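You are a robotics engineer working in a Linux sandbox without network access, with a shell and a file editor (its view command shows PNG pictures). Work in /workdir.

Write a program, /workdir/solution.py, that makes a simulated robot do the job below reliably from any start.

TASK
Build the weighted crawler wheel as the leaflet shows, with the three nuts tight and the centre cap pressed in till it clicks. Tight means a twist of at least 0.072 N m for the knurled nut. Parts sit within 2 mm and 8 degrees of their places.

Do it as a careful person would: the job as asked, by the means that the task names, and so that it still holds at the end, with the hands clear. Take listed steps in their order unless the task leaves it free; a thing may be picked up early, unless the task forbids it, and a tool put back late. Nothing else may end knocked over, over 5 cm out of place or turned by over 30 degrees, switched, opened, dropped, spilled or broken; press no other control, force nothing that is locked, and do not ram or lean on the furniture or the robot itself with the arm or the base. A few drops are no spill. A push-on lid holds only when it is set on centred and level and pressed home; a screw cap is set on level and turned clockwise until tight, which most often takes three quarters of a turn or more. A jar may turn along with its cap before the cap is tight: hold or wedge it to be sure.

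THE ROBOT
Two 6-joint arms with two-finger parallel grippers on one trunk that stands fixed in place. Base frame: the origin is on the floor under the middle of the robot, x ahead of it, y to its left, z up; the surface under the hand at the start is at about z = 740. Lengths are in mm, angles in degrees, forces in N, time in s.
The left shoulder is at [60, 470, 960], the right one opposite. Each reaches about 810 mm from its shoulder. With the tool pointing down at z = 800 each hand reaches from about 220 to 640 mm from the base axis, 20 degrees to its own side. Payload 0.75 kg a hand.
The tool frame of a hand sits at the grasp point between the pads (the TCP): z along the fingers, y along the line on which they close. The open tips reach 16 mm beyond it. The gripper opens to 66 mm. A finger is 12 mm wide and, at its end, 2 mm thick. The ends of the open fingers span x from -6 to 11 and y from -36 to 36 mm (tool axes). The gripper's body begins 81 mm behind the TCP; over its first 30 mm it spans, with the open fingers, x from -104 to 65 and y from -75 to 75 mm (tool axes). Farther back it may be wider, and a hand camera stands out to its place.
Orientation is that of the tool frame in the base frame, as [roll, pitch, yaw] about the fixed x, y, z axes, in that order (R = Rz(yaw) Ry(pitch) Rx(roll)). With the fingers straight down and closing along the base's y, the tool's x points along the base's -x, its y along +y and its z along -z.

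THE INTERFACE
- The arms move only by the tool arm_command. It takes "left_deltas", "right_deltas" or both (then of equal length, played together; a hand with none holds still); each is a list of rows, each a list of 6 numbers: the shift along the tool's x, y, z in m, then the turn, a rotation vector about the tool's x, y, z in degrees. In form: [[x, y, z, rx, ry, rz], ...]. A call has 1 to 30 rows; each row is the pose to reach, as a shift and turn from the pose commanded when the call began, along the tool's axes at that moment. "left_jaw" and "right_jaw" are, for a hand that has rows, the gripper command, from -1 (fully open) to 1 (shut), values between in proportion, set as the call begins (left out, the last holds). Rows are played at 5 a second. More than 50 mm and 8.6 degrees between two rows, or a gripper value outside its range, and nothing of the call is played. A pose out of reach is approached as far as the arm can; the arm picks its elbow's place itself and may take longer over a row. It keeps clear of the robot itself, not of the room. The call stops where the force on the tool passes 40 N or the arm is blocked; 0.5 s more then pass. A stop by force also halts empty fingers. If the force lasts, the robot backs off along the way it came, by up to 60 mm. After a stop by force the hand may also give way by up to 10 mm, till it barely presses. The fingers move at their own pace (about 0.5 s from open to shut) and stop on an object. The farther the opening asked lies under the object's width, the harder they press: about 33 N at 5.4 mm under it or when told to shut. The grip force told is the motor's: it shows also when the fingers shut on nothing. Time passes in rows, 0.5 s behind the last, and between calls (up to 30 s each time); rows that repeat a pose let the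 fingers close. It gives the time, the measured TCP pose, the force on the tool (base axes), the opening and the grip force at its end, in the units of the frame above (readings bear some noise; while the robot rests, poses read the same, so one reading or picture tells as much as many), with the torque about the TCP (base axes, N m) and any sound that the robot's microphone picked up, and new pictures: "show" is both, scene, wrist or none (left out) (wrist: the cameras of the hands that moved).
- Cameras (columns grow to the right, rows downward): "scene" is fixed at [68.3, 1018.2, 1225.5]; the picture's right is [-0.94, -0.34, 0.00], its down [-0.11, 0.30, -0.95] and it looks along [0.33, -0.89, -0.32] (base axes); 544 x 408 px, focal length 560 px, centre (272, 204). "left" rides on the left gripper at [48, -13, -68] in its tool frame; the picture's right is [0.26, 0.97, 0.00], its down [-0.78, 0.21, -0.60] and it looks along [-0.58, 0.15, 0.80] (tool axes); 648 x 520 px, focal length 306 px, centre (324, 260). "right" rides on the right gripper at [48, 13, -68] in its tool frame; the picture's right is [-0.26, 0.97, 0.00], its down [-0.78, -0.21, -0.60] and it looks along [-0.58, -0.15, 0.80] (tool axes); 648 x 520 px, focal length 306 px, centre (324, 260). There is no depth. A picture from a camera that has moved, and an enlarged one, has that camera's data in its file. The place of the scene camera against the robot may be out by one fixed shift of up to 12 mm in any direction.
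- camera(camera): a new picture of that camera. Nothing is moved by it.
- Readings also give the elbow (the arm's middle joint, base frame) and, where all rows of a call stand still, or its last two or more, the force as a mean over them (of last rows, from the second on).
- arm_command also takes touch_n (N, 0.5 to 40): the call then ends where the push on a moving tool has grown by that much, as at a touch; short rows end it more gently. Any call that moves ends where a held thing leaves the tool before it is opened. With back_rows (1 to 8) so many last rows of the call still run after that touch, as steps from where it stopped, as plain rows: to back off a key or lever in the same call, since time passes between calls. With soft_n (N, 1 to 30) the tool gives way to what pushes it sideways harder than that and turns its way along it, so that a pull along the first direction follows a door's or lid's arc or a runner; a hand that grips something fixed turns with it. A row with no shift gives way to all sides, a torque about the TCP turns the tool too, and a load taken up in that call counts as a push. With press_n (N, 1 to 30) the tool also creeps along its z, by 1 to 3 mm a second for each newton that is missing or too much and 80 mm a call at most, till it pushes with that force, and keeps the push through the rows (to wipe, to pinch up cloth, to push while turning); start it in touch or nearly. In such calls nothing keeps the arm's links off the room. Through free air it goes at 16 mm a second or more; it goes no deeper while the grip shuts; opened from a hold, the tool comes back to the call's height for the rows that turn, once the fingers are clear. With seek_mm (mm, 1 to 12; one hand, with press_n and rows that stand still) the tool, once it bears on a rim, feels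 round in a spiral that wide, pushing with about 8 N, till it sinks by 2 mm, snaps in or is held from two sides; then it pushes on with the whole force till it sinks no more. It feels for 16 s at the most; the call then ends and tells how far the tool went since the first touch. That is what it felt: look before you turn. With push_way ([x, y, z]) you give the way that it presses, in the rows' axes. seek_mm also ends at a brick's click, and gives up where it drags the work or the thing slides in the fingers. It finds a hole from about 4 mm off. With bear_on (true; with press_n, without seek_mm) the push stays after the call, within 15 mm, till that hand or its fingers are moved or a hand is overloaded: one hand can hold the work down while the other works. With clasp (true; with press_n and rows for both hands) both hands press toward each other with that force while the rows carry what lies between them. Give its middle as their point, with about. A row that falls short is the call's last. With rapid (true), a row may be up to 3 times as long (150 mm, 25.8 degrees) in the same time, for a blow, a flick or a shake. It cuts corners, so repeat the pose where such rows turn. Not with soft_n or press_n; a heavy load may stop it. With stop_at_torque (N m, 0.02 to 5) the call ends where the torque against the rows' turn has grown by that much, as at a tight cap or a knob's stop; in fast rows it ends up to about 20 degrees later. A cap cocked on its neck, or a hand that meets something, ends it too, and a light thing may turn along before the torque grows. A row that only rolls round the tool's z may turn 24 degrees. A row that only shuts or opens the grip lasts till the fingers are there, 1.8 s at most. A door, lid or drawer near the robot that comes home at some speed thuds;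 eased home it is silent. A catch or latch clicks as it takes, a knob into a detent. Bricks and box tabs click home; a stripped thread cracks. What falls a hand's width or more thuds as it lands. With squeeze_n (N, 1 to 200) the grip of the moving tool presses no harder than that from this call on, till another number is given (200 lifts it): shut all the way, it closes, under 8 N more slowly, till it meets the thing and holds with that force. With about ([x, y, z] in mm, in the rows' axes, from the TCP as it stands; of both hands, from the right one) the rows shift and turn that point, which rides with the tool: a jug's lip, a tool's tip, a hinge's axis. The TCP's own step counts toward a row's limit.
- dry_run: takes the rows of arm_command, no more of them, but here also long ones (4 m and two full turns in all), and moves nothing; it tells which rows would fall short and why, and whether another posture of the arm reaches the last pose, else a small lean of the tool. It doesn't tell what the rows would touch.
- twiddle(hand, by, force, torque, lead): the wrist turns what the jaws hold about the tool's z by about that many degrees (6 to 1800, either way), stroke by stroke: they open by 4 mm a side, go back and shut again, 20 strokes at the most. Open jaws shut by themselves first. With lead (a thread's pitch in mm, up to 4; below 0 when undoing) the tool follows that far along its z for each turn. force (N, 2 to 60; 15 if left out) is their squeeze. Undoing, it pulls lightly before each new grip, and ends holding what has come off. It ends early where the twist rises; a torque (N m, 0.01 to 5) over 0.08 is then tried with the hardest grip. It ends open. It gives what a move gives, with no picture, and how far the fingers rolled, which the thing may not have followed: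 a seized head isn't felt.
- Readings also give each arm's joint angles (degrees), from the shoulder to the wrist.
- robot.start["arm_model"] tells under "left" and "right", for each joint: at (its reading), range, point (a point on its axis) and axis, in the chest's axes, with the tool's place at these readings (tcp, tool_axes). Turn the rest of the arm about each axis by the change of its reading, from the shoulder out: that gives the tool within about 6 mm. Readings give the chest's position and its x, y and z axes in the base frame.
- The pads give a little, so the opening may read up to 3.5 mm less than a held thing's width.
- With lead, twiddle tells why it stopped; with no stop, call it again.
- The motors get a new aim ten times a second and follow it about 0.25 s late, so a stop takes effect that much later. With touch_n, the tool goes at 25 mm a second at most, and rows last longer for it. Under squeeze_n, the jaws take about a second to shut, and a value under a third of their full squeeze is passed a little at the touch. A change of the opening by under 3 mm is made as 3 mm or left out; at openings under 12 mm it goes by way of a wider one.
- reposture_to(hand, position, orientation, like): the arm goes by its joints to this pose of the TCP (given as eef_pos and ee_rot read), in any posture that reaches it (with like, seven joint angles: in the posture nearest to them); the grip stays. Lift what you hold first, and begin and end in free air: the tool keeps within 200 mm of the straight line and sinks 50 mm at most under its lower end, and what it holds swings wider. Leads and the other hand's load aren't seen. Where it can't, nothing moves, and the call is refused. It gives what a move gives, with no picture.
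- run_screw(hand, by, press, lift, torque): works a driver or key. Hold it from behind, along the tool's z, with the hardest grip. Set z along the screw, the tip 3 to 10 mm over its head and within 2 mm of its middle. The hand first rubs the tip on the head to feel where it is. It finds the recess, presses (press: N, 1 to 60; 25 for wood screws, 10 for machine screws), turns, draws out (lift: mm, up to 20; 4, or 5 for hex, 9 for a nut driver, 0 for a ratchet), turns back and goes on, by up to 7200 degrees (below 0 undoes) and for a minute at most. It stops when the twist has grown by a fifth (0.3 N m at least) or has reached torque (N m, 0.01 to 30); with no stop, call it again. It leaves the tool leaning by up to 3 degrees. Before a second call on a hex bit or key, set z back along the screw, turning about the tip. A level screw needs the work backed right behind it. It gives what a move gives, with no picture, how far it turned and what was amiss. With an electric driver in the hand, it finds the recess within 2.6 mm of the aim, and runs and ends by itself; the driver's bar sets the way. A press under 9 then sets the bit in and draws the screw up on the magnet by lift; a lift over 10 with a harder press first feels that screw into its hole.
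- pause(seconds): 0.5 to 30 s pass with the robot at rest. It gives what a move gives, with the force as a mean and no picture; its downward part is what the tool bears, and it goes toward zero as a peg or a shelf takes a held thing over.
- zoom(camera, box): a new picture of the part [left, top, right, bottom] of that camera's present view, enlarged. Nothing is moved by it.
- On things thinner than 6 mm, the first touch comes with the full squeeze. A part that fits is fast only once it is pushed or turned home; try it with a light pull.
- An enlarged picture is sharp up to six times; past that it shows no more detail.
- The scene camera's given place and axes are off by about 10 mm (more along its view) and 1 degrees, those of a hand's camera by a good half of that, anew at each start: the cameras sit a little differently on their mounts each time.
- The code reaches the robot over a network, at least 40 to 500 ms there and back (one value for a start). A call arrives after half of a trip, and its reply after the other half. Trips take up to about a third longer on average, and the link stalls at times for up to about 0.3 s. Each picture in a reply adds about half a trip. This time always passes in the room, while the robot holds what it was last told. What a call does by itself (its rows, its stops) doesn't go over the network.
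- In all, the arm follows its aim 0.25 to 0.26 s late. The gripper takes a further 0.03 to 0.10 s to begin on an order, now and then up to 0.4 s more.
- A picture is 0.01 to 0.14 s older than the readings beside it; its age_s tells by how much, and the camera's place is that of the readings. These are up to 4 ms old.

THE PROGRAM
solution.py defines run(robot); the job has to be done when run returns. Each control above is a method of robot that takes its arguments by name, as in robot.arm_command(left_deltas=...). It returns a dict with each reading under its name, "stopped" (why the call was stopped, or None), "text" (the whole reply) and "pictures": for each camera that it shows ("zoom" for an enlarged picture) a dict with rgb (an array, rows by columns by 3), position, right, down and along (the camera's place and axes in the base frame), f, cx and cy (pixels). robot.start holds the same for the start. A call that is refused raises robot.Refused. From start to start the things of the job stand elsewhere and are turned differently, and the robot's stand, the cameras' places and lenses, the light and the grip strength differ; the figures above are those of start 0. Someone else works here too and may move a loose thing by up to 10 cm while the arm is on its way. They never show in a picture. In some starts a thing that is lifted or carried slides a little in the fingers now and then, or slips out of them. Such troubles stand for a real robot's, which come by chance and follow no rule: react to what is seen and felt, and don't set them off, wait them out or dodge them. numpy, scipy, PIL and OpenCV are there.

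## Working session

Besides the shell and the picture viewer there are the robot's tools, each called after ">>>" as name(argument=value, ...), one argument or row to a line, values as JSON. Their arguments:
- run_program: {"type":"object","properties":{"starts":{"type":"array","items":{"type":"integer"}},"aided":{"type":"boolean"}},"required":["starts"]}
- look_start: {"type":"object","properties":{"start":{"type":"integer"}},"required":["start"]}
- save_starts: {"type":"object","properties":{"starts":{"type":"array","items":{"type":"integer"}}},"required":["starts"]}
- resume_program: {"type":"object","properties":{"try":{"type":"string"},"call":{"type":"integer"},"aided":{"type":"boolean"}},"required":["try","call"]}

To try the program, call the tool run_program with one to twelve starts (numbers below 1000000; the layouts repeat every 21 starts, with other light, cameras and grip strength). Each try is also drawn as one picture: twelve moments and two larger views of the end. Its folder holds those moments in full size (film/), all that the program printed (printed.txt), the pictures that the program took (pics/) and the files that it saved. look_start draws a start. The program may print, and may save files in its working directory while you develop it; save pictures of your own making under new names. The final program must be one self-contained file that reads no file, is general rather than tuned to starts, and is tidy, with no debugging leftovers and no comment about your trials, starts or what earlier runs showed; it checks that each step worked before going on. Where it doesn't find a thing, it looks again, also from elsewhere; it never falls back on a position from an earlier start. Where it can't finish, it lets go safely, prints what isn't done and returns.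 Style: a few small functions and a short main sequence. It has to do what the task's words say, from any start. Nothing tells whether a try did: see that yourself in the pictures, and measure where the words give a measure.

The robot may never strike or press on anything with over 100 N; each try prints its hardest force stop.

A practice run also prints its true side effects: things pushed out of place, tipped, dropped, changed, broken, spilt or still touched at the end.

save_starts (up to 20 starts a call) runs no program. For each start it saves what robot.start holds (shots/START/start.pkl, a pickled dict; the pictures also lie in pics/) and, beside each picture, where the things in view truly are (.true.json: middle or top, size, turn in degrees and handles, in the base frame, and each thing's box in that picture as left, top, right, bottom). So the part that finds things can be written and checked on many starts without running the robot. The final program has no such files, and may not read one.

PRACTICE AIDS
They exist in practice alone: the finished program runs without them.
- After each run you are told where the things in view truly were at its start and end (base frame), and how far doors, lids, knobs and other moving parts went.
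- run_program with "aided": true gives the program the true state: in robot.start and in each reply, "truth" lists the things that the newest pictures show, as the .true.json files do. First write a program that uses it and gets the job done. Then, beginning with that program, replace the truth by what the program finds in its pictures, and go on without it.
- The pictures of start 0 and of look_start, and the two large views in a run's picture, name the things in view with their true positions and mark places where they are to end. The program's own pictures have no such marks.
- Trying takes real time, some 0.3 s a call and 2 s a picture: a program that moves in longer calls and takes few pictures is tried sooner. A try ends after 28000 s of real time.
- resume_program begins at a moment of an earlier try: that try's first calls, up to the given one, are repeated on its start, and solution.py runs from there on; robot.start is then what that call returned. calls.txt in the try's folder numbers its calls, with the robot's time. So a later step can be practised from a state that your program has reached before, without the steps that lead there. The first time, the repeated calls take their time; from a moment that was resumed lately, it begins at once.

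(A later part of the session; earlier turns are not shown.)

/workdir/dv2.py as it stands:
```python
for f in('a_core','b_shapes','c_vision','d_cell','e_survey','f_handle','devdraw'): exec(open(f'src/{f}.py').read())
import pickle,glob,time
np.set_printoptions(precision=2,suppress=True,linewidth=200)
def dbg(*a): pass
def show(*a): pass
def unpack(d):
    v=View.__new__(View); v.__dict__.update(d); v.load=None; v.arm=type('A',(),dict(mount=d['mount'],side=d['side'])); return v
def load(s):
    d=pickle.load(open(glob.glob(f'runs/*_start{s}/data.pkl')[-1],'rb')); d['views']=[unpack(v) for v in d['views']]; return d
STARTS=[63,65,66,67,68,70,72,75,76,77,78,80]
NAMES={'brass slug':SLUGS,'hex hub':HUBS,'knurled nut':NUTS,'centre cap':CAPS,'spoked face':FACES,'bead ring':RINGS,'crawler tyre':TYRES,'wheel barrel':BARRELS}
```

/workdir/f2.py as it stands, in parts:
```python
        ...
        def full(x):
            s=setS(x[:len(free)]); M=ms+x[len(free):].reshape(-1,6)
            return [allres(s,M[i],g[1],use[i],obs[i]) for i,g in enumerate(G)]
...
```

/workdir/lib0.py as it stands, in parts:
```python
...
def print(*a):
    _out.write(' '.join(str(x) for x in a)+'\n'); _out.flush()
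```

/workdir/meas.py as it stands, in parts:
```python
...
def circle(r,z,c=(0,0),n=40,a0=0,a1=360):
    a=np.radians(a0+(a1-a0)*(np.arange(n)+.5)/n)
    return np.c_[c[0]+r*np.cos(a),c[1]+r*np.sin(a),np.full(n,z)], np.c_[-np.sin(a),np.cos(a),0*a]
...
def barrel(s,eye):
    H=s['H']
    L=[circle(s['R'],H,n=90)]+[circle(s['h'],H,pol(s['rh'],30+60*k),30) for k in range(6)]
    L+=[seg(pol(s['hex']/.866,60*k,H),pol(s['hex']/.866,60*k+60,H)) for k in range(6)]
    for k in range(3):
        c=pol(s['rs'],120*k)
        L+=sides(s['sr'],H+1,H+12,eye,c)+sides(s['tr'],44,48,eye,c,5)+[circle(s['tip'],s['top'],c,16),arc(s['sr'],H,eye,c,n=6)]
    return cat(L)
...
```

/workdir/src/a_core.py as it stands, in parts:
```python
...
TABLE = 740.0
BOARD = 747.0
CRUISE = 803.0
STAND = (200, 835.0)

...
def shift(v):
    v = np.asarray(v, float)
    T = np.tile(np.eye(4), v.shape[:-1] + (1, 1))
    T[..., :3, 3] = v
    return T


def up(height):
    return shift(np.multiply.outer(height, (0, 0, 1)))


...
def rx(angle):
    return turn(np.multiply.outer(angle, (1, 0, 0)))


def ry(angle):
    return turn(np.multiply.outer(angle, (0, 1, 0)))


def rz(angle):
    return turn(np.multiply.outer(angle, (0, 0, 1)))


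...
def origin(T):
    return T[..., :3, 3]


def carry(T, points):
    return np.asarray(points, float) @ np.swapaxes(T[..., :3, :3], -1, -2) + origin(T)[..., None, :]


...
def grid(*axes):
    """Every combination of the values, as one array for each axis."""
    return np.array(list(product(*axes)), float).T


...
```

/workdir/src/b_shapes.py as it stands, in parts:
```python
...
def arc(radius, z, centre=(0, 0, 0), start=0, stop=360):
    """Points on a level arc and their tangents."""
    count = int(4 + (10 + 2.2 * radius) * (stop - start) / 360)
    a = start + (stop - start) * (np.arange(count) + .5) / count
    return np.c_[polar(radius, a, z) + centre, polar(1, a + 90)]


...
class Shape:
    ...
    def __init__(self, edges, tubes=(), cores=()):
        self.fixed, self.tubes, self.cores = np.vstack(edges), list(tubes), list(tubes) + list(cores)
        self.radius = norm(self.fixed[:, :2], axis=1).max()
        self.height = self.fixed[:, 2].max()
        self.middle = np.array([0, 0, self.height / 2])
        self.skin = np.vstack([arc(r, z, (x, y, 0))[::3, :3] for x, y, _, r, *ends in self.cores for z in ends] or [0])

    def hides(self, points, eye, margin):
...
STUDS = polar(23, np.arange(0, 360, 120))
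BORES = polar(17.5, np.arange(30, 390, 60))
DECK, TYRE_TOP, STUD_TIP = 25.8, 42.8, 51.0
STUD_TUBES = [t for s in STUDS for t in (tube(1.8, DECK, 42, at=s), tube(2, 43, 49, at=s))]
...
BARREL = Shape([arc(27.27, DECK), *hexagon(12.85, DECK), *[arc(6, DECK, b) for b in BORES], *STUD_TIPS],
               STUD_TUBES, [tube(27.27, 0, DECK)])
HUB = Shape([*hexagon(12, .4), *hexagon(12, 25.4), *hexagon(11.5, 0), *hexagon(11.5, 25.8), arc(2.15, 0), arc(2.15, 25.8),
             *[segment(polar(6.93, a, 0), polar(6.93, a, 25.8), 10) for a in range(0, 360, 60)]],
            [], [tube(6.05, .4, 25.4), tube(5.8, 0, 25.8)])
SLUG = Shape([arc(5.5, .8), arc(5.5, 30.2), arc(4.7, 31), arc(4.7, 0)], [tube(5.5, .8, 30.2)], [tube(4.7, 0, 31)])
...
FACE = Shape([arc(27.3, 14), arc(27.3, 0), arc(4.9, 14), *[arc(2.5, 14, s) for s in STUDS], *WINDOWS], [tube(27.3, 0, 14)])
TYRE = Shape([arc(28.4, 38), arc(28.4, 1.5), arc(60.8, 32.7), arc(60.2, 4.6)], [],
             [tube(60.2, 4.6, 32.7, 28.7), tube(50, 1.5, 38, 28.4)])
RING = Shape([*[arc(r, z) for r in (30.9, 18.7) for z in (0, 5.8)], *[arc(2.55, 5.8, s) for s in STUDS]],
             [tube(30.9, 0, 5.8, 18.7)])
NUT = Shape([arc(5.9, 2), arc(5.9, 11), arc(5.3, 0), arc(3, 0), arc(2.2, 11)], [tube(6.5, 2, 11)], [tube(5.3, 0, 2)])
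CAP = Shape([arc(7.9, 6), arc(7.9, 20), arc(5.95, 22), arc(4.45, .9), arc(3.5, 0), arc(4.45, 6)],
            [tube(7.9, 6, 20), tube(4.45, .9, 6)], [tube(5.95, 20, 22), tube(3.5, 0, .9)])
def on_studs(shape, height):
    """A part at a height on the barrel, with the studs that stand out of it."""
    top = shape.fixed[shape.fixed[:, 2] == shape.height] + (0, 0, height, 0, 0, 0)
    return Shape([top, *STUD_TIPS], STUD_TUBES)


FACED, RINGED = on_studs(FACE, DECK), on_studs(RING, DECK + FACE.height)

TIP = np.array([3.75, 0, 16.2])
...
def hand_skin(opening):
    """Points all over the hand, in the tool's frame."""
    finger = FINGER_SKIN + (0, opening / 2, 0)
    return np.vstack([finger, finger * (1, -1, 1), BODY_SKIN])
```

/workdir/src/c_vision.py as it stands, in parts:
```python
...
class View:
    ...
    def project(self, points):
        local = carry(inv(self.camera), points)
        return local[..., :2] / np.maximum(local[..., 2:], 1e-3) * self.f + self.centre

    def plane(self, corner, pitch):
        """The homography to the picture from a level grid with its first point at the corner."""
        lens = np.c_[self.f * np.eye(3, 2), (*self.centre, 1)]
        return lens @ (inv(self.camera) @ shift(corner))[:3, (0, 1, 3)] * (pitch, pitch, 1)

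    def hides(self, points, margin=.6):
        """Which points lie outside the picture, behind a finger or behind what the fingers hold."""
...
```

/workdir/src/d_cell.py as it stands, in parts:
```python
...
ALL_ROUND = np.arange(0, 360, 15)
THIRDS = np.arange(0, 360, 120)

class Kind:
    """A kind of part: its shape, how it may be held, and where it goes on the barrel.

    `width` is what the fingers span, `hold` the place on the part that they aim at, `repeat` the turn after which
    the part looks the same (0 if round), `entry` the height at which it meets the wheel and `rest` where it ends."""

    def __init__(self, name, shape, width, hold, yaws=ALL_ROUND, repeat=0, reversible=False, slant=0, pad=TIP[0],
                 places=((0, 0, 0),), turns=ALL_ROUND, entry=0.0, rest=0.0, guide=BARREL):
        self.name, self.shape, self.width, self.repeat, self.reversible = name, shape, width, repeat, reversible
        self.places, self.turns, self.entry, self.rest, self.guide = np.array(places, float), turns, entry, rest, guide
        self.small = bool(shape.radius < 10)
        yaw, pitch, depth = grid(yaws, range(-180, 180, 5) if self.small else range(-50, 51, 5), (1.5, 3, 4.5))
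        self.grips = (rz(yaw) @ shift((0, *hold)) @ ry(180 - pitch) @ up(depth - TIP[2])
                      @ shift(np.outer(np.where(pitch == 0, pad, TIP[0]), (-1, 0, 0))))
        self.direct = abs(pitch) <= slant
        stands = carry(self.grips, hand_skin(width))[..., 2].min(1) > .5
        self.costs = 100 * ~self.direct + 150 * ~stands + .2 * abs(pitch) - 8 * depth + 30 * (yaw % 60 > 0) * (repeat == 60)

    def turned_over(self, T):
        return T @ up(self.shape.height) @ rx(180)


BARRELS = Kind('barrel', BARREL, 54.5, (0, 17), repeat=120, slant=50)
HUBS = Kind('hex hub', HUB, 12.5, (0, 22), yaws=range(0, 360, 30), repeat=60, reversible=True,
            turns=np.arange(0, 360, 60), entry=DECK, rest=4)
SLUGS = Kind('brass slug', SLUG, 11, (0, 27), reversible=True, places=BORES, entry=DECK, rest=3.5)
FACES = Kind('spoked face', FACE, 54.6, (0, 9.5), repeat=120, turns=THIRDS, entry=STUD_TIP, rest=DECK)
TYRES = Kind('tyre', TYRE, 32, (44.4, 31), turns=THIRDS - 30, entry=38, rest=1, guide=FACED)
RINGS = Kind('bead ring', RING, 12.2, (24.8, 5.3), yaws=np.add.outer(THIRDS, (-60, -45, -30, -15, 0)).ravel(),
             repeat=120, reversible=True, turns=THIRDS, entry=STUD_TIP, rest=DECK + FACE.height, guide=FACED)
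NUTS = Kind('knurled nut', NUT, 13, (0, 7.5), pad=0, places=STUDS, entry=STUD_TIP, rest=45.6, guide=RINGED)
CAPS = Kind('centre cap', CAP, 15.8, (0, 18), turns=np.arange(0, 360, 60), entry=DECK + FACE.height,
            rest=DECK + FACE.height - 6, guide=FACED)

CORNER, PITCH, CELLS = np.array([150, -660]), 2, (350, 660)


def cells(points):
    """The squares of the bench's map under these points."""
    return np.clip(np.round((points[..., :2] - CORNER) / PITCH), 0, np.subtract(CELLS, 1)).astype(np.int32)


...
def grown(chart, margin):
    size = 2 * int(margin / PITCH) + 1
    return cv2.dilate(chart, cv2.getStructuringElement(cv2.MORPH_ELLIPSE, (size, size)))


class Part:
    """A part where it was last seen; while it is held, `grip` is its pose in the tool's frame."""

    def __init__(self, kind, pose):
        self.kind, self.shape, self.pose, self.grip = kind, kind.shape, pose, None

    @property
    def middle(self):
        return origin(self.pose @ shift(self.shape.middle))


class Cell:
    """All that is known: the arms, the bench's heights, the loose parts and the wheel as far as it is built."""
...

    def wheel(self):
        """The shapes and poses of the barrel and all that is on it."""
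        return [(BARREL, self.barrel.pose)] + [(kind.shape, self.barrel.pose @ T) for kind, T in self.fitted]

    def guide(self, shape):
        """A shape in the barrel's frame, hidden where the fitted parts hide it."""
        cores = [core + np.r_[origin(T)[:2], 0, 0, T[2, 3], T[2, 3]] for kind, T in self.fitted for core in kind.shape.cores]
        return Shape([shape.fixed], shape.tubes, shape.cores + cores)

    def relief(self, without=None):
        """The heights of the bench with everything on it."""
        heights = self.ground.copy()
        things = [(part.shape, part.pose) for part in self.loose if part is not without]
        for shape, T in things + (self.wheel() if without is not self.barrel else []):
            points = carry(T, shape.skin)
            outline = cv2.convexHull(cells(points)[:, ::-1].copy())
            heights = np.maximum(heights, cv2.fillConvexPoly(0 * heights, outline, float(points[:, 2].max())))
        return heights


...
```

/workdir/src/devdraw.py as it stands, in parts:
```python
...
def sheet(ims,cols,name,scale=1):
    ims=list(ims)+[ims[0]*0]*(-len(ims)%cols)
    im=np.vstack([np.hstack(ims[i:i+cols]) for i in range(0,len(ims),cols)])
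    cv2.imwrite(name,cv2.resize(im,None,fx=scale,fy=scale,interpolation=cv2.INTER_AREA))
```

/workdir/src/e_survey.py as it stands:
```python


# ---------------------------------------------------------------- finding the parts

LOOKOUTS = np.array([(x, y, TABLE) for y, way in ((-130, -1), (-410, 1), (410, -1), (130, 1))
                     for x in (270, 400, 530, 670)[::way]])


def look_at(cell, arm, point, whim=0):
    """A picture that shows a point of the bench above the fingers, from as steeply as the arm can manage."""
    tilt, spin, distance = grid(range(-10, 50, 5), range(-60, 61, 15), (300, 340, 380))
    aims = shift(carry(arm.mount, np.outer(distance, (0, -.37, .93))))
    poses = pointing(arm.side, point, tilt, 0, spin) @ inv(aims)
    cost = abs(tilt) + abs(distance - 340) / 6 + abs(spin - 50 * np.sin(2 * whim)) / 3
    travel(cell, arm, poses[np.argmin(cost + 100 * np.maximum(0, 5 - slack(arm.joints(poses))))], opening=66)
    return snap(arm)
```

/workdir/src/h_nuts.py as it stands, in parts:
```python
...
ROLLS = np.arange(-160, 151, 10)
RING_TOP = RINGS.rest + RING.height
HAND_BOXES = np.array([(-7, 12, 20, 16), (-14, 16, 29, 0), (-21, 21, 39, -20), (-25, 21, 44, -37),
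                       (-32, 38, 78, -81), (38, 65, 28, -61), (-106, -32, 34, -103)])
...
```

View /workdir/v/a.png

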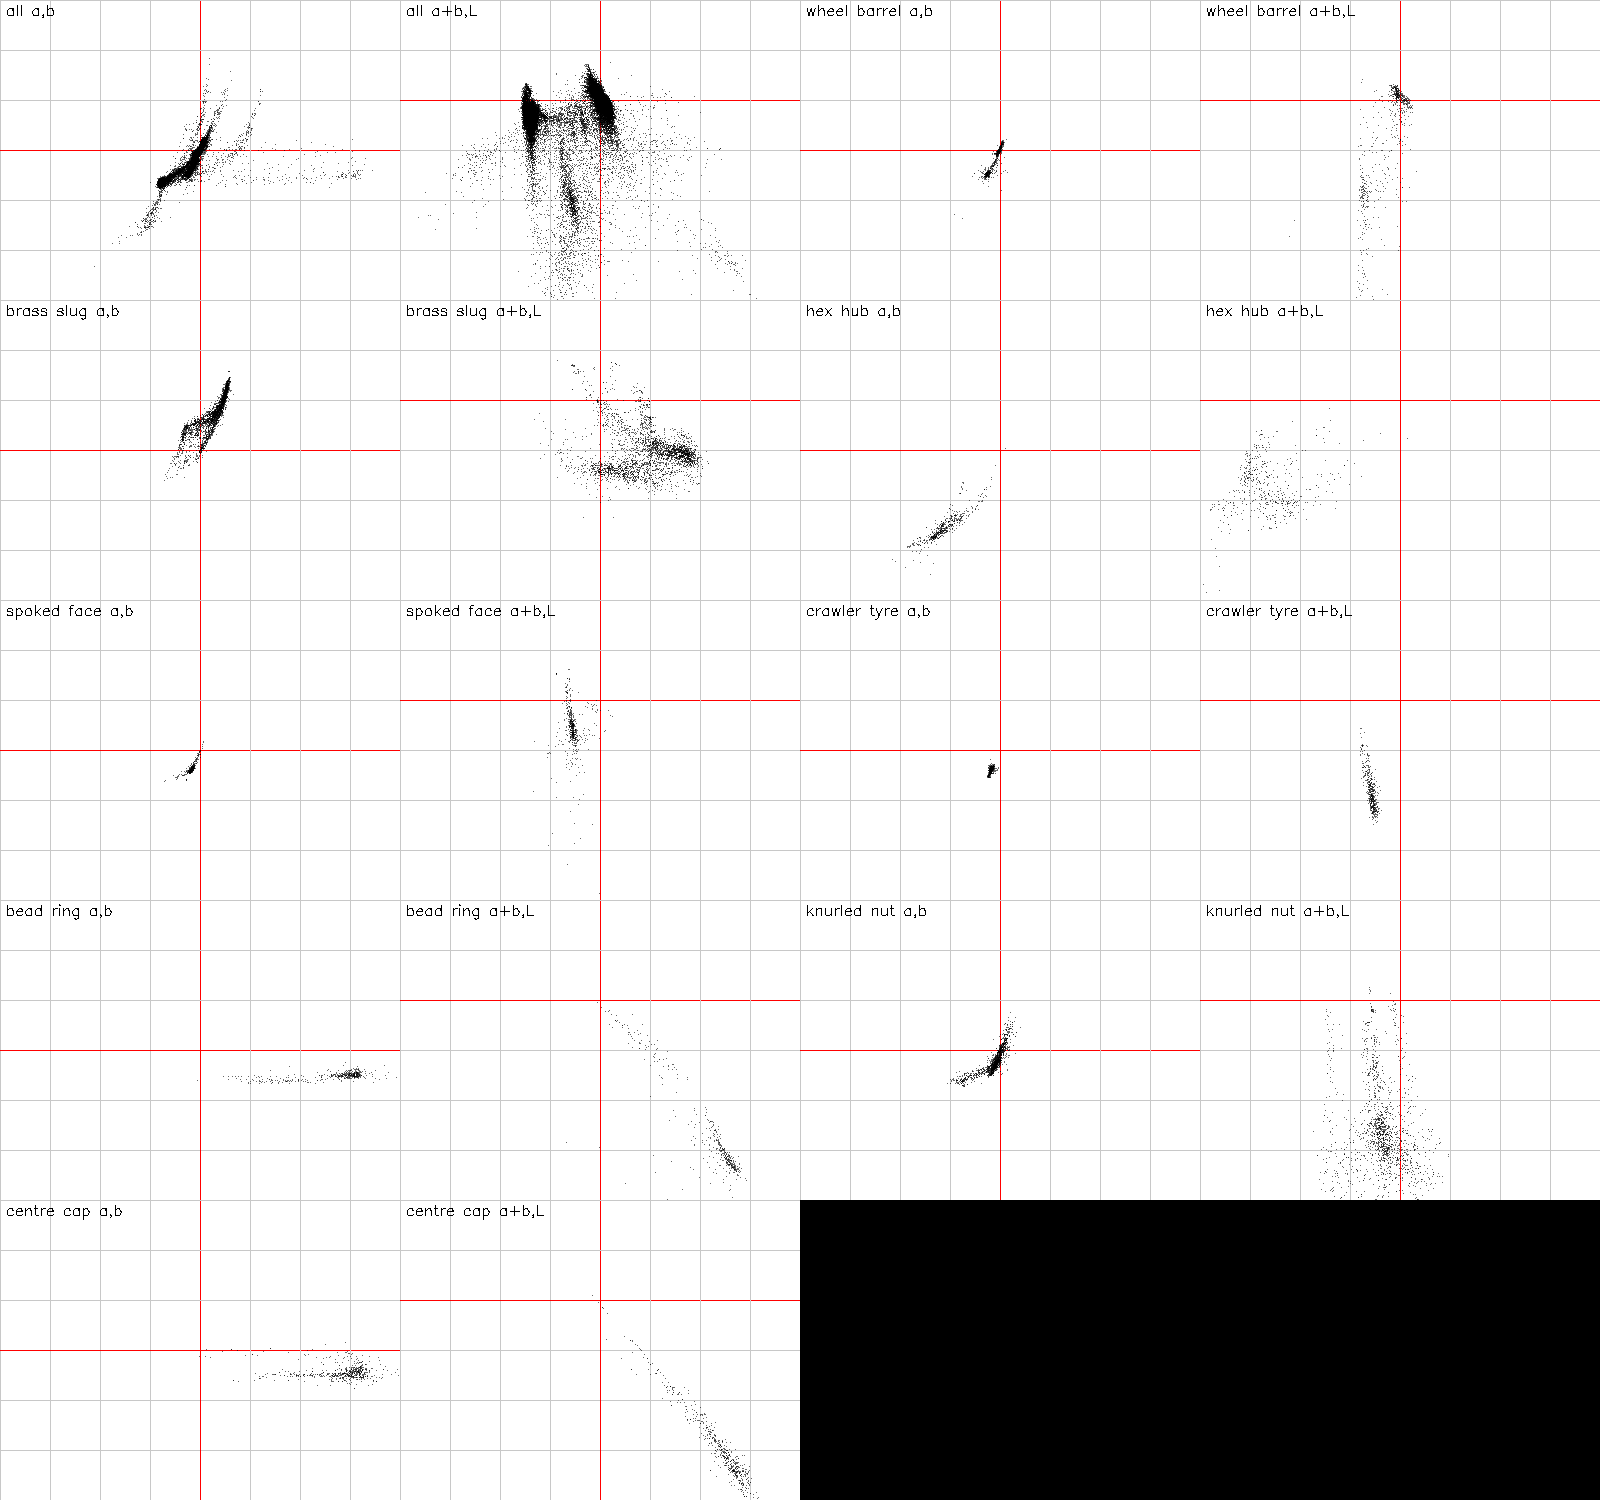

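```bash
cd /workdir; cat >> src/e_survey.py <<'E'


def flatten(view):
    """The picture laid on the bench's map, as redness, yellowness and lightness against the wood; and what it covers."""
    spots = np.dstack([*(np.indices(CELLS) * PITCH + CORNER[:, None, None]), np.full(CELLS, BOARD)])
    rays = origin(view.camera) - spots
    seen = (rays[..., 2] > .6 * norm(rays, axis=2)) & (spots[..., 0] > STAND[0] + 15)
    seen[seen] = ~view.hides(spots[seen], 3)
    image = cv2.warpPerspective(np.log(view.rgb.astype(np.float32) + 8), view.plane(spots[0, 0], PITCH)[:, (1, 0, 2)],
                                CELLS[::-1], flags=cv2.INTER_LINEAR | cv2.WARP_INVERSE_MAP)
    tones = image @ np.array([[1, 0, 0], [-1, 1, 1], [0, -1, 0]])
    light = tones[seen & (tones[..., 2] > np.percentile(tones[seen, 2], 90) - .5)]
    warmth = light[:, 0] + light[:, 1]
    return tones - np.median(light[abs(warmth - np.percentile(warmth, 88)) < .1], 0), seen


def opened(mask, margin):
    """A mask without what is thinner than twice the margin."""
    return grown(1 - grown(np.uint8(mask == 0), margin), margin)


def closed(mask, margin):
    return 1 - opened(mask == 0, margin)


def colours(view):
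    """Which squares of the bench's map show which colour in a picture."""
    tones, seen = flatten(view)
    red, yellow, light = np.moveaxis(tones, -1, 0)
    neutral = np.hypot(red + .1, yellow + .2) < .09
    paper = opened(closed(seen & neutral & (light > -.6), 4), 12)
    paper[:(BACK - CORNER[0]) // PITCH] = 0
    paper = np.maximum.accumulate(paper) > 0
    masks = {'board': np.hypot(red + .38, yellow + .32) < .14, 'wood': (abs(red) < .12) & (abs(yellow) < .17) & ~neutral,
             'red': (red > .7) & (yellow < .1), 'blue': yellow < -.52, 'brass': (yellow > .19) & (red < .36),
             'dark': (light < -.65) & (abs(red + .1) < .2) & (abs(yellow + .1) < .3), 'grey': neutral & (light > -.7)}
    return {'seen': seen, 'paper': paper & seen, **{name: mask & seen & ~paper for name, mask in masks.items()}}
E
sed -i 's/^STAND = (200, 835.0)/STAND = (200, 835.0)\nBACK = 620/' src/a_core.py
cat > q6.py <<'E'
exec(open('dv2.py').read())
import sys
COL=dict(seen=(90,90,90),wood=(150,200,230),board=(200,170,110),grey=(200,200,200),paper=(255,255,255),red=(0,0,255),blue=(255,0,0),brass=(0,220,0),dark=(60,0,60))
ims=[]
for s,k in [(63,3),(65,16),(66,16),(68,3),(70,16),(78,16),(77,4),(76,9),(80,11),(75,15)]:
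    v=load(s)['views'][k]; t=time.time(); M=colours(v); im=np.zeros(CELLS+(3,),np.uint8)
    for n,c in COL.items(): im[M[n]]=c
    j=int((origin(v.camera)[1]+660)/2); j=np.clip(j-170,0,320)
    ims.append(im[20:320,j:j+340])
print(time.time()-t)
sheet(ims,4,'v/a.png',1.4)
E
python q6.py
```

```text
0.24782586097717285
```

View /workdir/v/a.png

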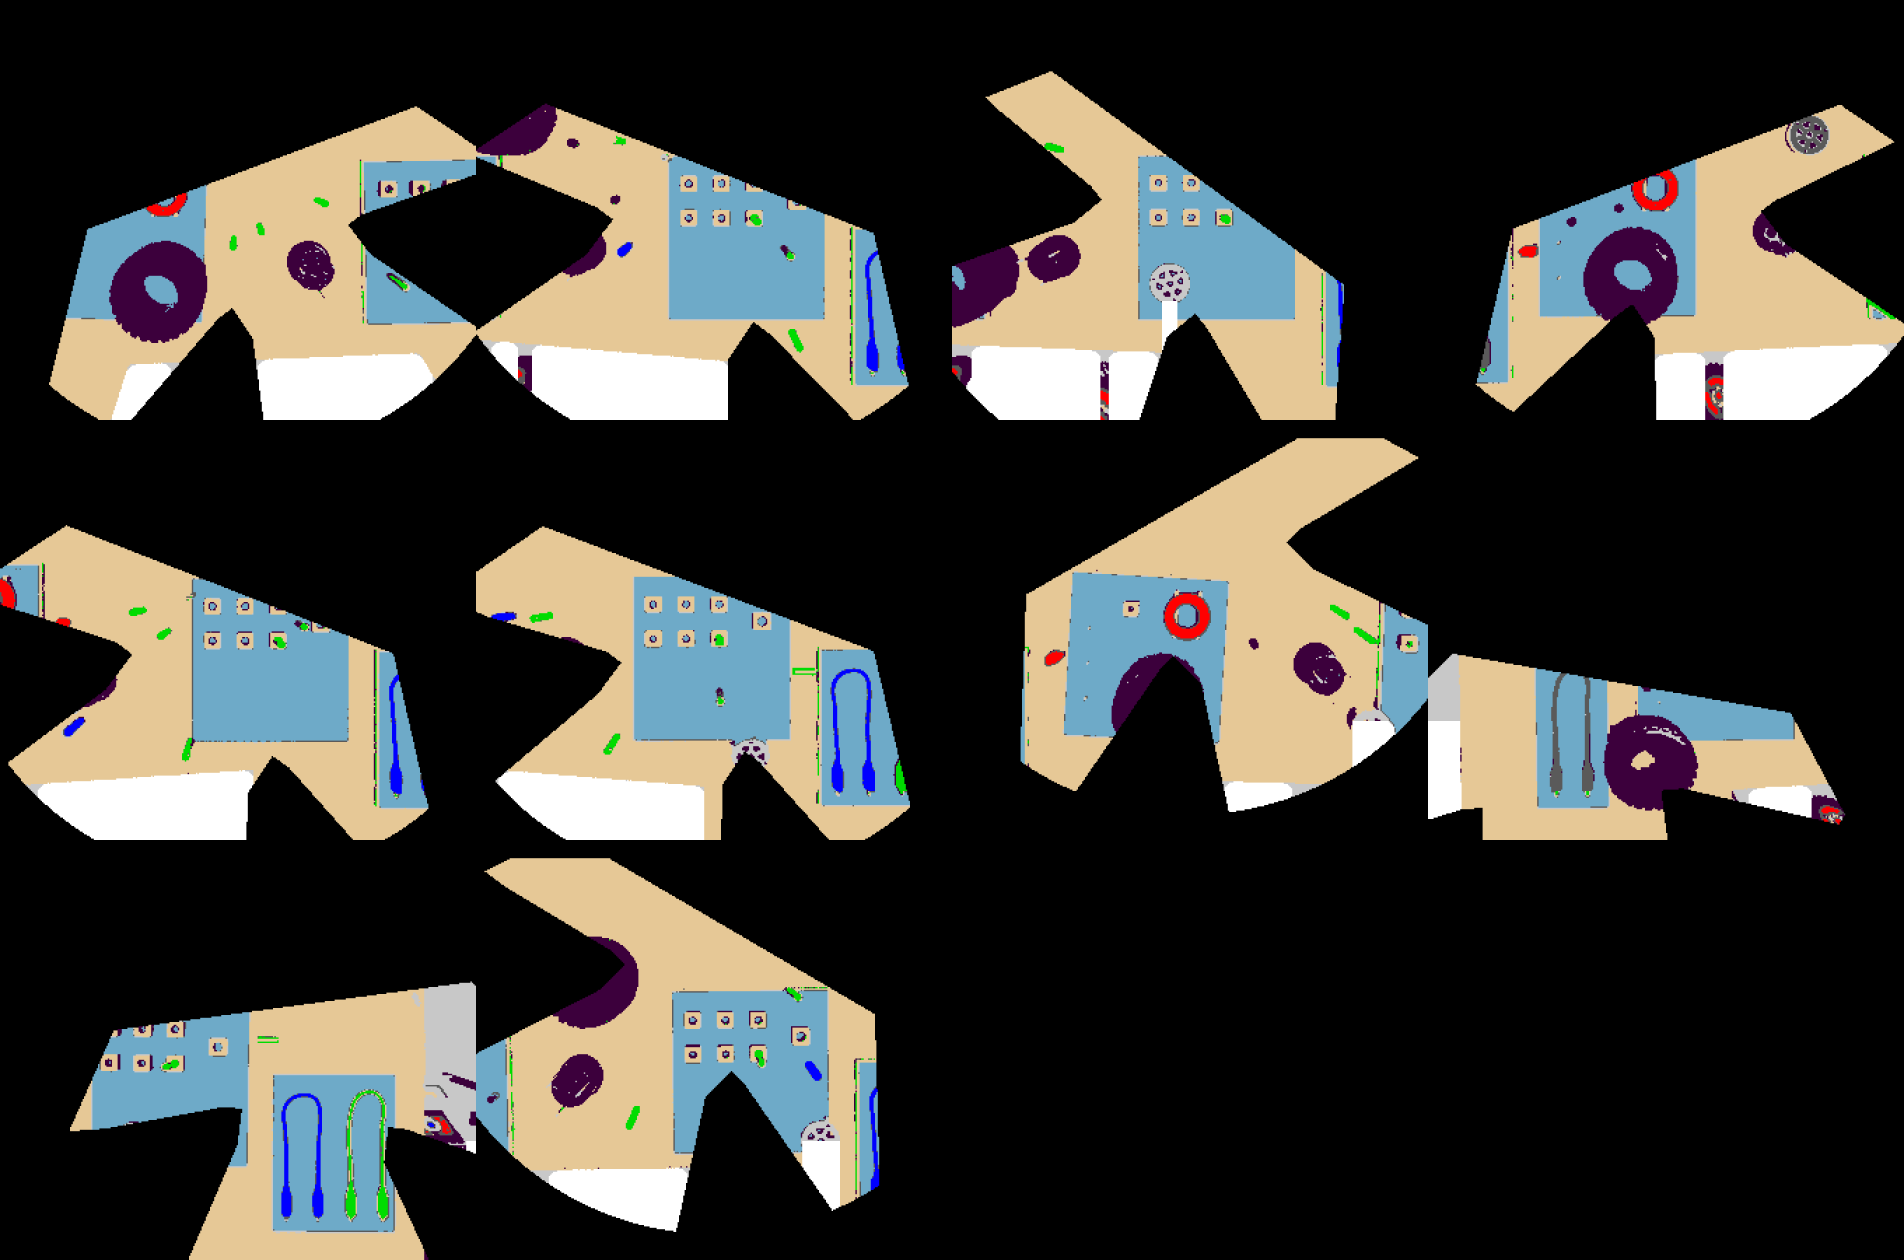

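```bash
cd /workdir; python - <<'E'
s=open('src/e_survey.py').read()
s=s[:s.index('def colours')]+'''def colours(view):
    """Which squares of the bench's map show which colour in a picture; the leaflet and all behind it is paper."""
    tones, seen = flatten(view)
    red, yellow, light = np.moveaxis(tones, -1, 0)
    neutral = np.hypot(red + .1, yellow + .2) < .1
    paper = opened(seen & neutral & (light > -.6), 6)
    paper[:(BACK - CORNER[0]) // PITCH] = 0
    paper = grown(closed(np.maximum.accumulate(paper), 50), 2) > 0
    lead = grown(opened(yellow + light > .45, 2), 6) > 0
    masks = {'board': np.hypot(red + .38, yellow + .32) < .14, 'wood': (abs(red) < .12) & (abs(yellow) < .17) & ~neutral,
             'red': (red > .7) & (yellow < .1), 'blue': yellow < -.52, 'grey': neutral & (light > -.7),
             'brass': (yellow - red / 2 > .16) & (red < .36) & ~lead,
             'dark': (light < -.65) & (abs(red + .1) < .2) & (abs(yellow + .1) < .3)}
    return {'seen': seen, 'paper': paper & seen, **{name: mask & seen & ~paper for name, mask in masks.items()}}


def along_ray(view, points, z):
    """Where the camera's rays through the points meet a level."""
    eye = origin(view.camera)
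    return eye + (points - eye) * (z - eye[2]) / (points[..., 2:] - eye[2])


def footprint(points):
    """The squares of the map within the outline of the points."""
    return cv2.fillConvexPoly(np.zeros(CELLS, np.uint8), cv2.convexHull(cells(points)[:, ::-1].copy()), 1)


def blobs(cell, view, masks, kind):
    """The middles of the patches that could be a part of this kind, and are no known part."""
    known = sum((footprint(along_ray(view, carry(T, shape.skin), BOARD)) for shape, T in cell.things()), np.uint8(0 * masks['seen']))
    mask = opened(closed(masks[kind.colour], 2 if kind.small else 4) > grown(known, 6), 2)
    _, labels, stats, centres = cv2.connectedComponentsWithStats(mask)
    cut = set(labels[grown(np.uint8(~masks['seen']), 4) > 0]) if kind.small else ()
    for k, (*_, width, height, area) in enumerate(stats):
        if k and k not in cut and kind.area[0] < area * PITCH**2 < kind.area[1] and max(width, height) * PITCH < 4 * kind.shape.radius + 40:
            yield along_ray(view, np.r_[centres[k, ::-1] * PITCH + CORNER, BOARD], 743 + min(kind.shape.height, 24) / 2)


def chart(cell, pictures):
    """Enter the boards, the holders on them and the leaflet into the bench's map."""
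    votes = {name: sum(np.int32(masks[name]) for masks in pictures) for name in pictures[0]}
    boards = np.zeros(CELLS, np.uint8)
    for outline in cv2.findContours(opened(votes['board'] > votes['wood'], 4), cv2.RETR_EXTERNAL, cv2.CHAIN_APPROX_NONE)[0]:
        if cv2.contourArea(outline) * PITCH**2 > 3000:
            cv2.fillConvexPoly(boards, np.int32(cv2.boxPoints(cv2.minAreaRect(outline)).round()), 1)
    holders = opened((votes['wood'] > votes['board']) > grown(1 - boards, 8), 2)
    behind = np.cumsum(np.maximum.accumulate(opened(2 * votes['paper'] > votes['seen'], 8)), 0) * PITCH
    heights = [grown(boards, 2) * BOARD, holders * (BOARD + 9), TABLE + LEAFLET_SLOPE * np.minimum(behind, 200)]
    cell.ground = np.float32(np.max([cell.ground, *heights], 0))
'''
open('src/e_survey.py','w').write(s)
s=open('src/a_core.py').read()
s=s.replace("BACK = 620\n","BACK, LEAFLET_SLOPE = 620, 1.15\n")
open('src/a_core.py','w').write(s)

s=open('src/d_cell.py').read()
a=s.index('class Kind'); b=s.index('CORNER, PITCH')
s=s[:a]+'''class Kind:
    """A kind of part: how it looks, how it may be held, and where it goes on the barrel.

    `area` bounds the patch of its colour in a picture of the bench. `width` is what the fingers span and `hold` the
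    place on the part that they aim at. `repeat` is the turn after which it looks the same (0 if round). It meets the
    wheel at the height `entry`, is led in by `depth` and ends at `rest`; `guide` is what shows of the wheel till then."""

    def __init__(self, name, shape, colour, area, width, hold, yaws=ALL_ROUND, repeat=0, reversible=False, slant=0,
                 pad=TIP[0], places=((0, 0, 0),), turns=ALL_ROUND, entry=0.0, depth=0, rest=0.0, guide=BARREL):
        self.name, self.shape, self.colour, self.area, self.width = name, shape, colour, area, width
        self.repeat, self.reversible, self.small = repeat, reversible, bool(shape.radius < 10)
        self.places, self.turns, self.guide = np.array(places, float), turns, guide
        self.entry, self.depth, self.rest = entry, depth, rest
        yaw, pitch, bite = grid(yaws, range(-180, 180, 5) if self.small else range(-50, 51, 5), (1.5, 3, 4.5))
        self.grips = (rz(yaw) @ shift((0, *hold)) @ ry(180 - pitch) @ up(bite - TIP[2])
                      @ shift(np.outer(np.where(pitch == 0, pad, TIP[0]), (-1, 0, 0))))
        self.direct = abs(pitch) <= slant
        stands = carry(self.grips, hand_skin(width))[..., 2].min(1) > .5
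        self.costs = 100 * ~self.direct + 150 * ~stands + .2 * abs(pitch) - 8 * bite + 30 * (yaw % 60 > 0) * (repeat == 60)

    def turned_over(self, T):
        return T @ up(self.shape.height) @ rx(180)


BARRELS = Kind('barrel', BARREL, 'dark', (1700, 6500), 54.5, (0, 17), repeat=120, slant=50)
HUBS = Kind('hex hub', HUB, 'blue', (80, 800), 12.5, (0, 22), yaws=range(0, 360, 30), repeat=60, reversible=True,
            turns=np.arange(0, 360, 60), entry=DECK, depth=11, rest=4)
SLUGS = Kind('brass slug', SLUG, 'brass', (60, 900), 11, (0, 27), reversible=True, places=BORES,
             entry=DECK, depth=11, rest=3.5)
FACES = Kind('spoked face', FACE, 'grey', (1200, 4500), 54.6, (0, 9.5), repeat=120, turns=THIRDS,
             entry=STUD_TIP, depth=20, rest=DECK)
TYRES = Kind('tyre', TYRE, 'dark', (6500, 28000), 32, (44.4, 31), turns=THIRDS - 30, entry=38, depth=21, rest=1, guide=FACED)
RINGS = Kind('bead ring', RING, 'red', (1100, 4500), 12.2, (24.8, 5.3), repeat=120, reversible=True, turns=THIRDS,
             yaws=np.add.outer(THIRDS, (-60, -45, -30, -15, 0)).ravel(), entry=STUD_TIP, depth=8, rest=FACE_TOP, guide=FACED)
NUTS = Kind('knurled nut', NUT, 'dark', (90, 600), 13, (0, 7.5), pad=0, places=STUDS, entry=STUD_TIP, rest=49.6, guide=RINGED)
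CAPS = Kind('centre cap', CAP, 'red', (110, 800), 15.8, (0, 18), turns=np.arange(0, 360, 60),
            entry=FACE_TOP, rest=FACE_TOP - 6, guide=FACED)
BY_SIZE = TYRES, BARRELS, RINGS, FACES, CAPS, HUBS, SLUGS, NUTS

'''+s[b:]
a=s.index('    def wheel(self)'); b=s.index('    def guide')
s=s[:a]+'''    def things(self, without=None):
        """The shapes and poses of the loose parts, the barrel and all that is on it."""
        things = [(part.shape, part.pose) for part in self.loose if part is not without]
        if self.barrel not in (None, without):
            things += [(BARREL, self.barrel.pose)] + [(kind.shape, self.barrel.pose @ T) for kind, T in self.fitted]
        return things

'''+s[b:]
a=s.index('        things = [(part.shape, part.pose) for part in self.loose if part is not without]\n        for shape'); b=s.index('        return heights')
s=s[:a]+'''        for shape, T in self.things(without):
            for points in shape.pieces:
                heights = np.maximum(heights, footprint(carry(T, points)) * np.float32(carry(T, points)[:, 2].max()))
'''+s[b:]
s=s.replace('''class Part:''','''def footprint(points):
    """The squares of the map within the outline of the points."""
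    return cv2.fillConvexPoly(np.zeros(CELLS, np.uint8), cv2.convexHull(cells(points)[:, ::-1].copy()), 1)


class Part:''')
open('src/d_cell.py','w').write(s)
s=open('src/e_survey.py').read()
a=s.index('def footprint'); b=s.index('def blobs'); s=s[:a]+s[b:]
open('src/e_survey.py','w').write(s)
s=open('src/b_shapes.py').read()
s=s.replace("""        self.skin = np.vstack([arc(r, z, (x, y, 0))[::3, :3] for x, y, _, r, *ends in self.cores for z in ends] or [0])
""","""        self.pieces = [np.vstack([arc(r, z, (x, y, 0))[::3, :3] for z in ends]) for x, y, _, r, *ends in self.cores]
        self.skin = np.vstack(self.pieces or [0])
""")
s=s.replace("DECK, TYRE_TOP, STUD_TIP = 25.8, 42.8, 51.0","DECK, FACE_TOP, TYRE_TOP, RING_TOP, STUD_TIP = 25.8, 39.8, 42.8, 45.6, 51.0")
s=s.replace("on_studs(RING, DECK + FACE.height)","on_studs(RING, FACE_TOP)")
open('src/b_shapes.py','w').write(s)
s=open('src/h_nuts.py').read()
s=s.replace("RING_TOP = RINGS.rest + RING.height\n","")
open('src/h_nuts.py','w').write(s)
E
cat > q7.py <<'E'
exec(open('dv2.py').read())
import collections,sys
G=[]; FP=collections.Counter(); crops=[]
for s in STARTS:
    d=load(s); off=d['offset']; T={(t['name'],tuple(t['centre'])):t for v in d['views'][2:] for t in v.truth if t['name'] in NAMES}
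    T=[(NAMES[n],np.array(c)+off,t) for (n,c),t in T.items()]
    c=Cell.__new__(Cell); c.ground=np.full(CELLS,TABLE,np.float32); c.barrel=None; c.fitted=[]; hits=np.zeros(len(T),int); pics=[]; err=[]
    for v in d['views'][2:]:
        M=colours(v); pics.append(M); c.loose=[]
        for k in BY_SIZE:
            for m in blobs(c,v,M,k):
                ds=[norm((along_ray(v,m,p[2])-p)[:2]) if kk is k else 1e3 for kk,p,t in T]; j=np.argmin(ds)
                if ds[j]<14+k.shape.radius/2: hits[j]+=1; err.append(ds[j])
                else:
                    FP[k.name]+=1; u=v.project(m[None])[0].astype(int); im=cv2.copyMakeBorder(v.rgb,40,40,40,40,0)[u[1]:u[1]+80,u[0]:u[0]+80,::-1]
                    im=cv2.resize(im,None,fx=1.5,fy=1.5); cv2.putText(im,k.name[-4:]+str(s),(2,12),0,.45,(0,0,255)); crops.append(im)
            c.loose+=[Part(kk,shift(p-kk.shape.middle)) for kk,p,t in T if kk is k and not k.small]
    print(s,len(T),' '.join('%s%d'%(k.name.split()[-1][:2],h) for (k,p,t),h in sorted(zip(T,hits),key=lambda z:z[0][0].name)),'err',np.percentile(err,[50,95]))
    chart(c,pics); G.append(cv2.applyColorMap(np.uint8(np.clip((c.ground-738)*8,0,255)),cv2.COLORMAP_JET))
    for k,p,t in T: cv2.circle(G[-1],tuple(int(x) for x in cells(p)[::-1]),int(k.shape.radius/2)+1,(255,255,255))
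print(FP)
sheet(G,3,'v/a.png',.9); sheet(crops[:150],15,'v/b.png',1)
E
time python q7.py
```

```text
63 15 ba5 ri2 sl3 sl2 sl5 sl3 sl7 sl4 ca3 hu2 nu3 nu1 nu0 fa3 ty5 err [ 2.81 18.79]
65 15 ba7 ri3 sl3 sl5 sl3 sl4 sl3 sl5 ca4 hu5 nu4 nu4 nu6 fa3 ty3 err [ 2.36 12.68]
66 15 ba7 ri2 sl3 sl3 sl1 sl4 sl2 sl2 ca4 hu3 nu2 nu6 nu5 fa2 ty5 err [ 2.47 19.48]
67 15 ba6 ri4 sl4 sl4 sl4 sl1 sl3 sl3 ca3 hu2 nu5 nu2 nu3 fa4 ty5 err [ 3.31 29.23]
68 15 ba6 ri2 sl4 sl3 sl2 sl3 sl1 sl2 ca4 hu2 nu3 nu5 nu2 fa4 ty1 err [ 3.04 15.01]
70 15 ba6 ri3 sl4 sl3 sl5 sl3 sl5 sl3 ca5 hu6 nu3 nu2 nu2 fa4 ty2 err [ 3.1  14.15]
72 15 ba4 ri4 sl3 sl2 sl5 sl4 sl4 sl4 ca3 hu5 nu3 nu3 nu4 fa5 ty6 err [ 2.52 13.62]
75 15 ba7 ri3 sl4 sl2 sl1 sl2 sl5 sl1 ca2 hu5 nu2 nu5 nu2 fa6 ty4 err [ 6.38 19.15]
76 15 ba6 ri4 sl4 sl6 sl4 sl6 sl5 sl3 ca5 hu3 nu4 nu4 nu4 fa4 ty6 err [ 3.92 13.93]
77 15 ba7 ri4 sl4 sl6 sl2 sl3 sl4 sl2 ca5 hu2 nu4 nu4 nu1 fa6 ty2 err [ 2.53 14.83]
78 15 ba6 ri4 sl3 sl2 sl3 sl5 sl5 sl3 ca3 hu2 nu5 nu2 nu5 fa2 ty3 err [ 3.99 19.89]
80 15 ba7 ri3 sl4 sl2 sl2 sl6 sl5 sl2 ca5 hu3 nu3 nu3 nu6 fa3 ty3 err [ 3.16 20.44]
Counter({'knurled nut': 159, 'hex hub': 143, 'brass slug': 96, 'spoked face': 35, 'centre cap': 23, 'barrel': 21, 'tyre': 5})
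real	0m54.088s
user	1m39.032s
sys	0m0.645s
```

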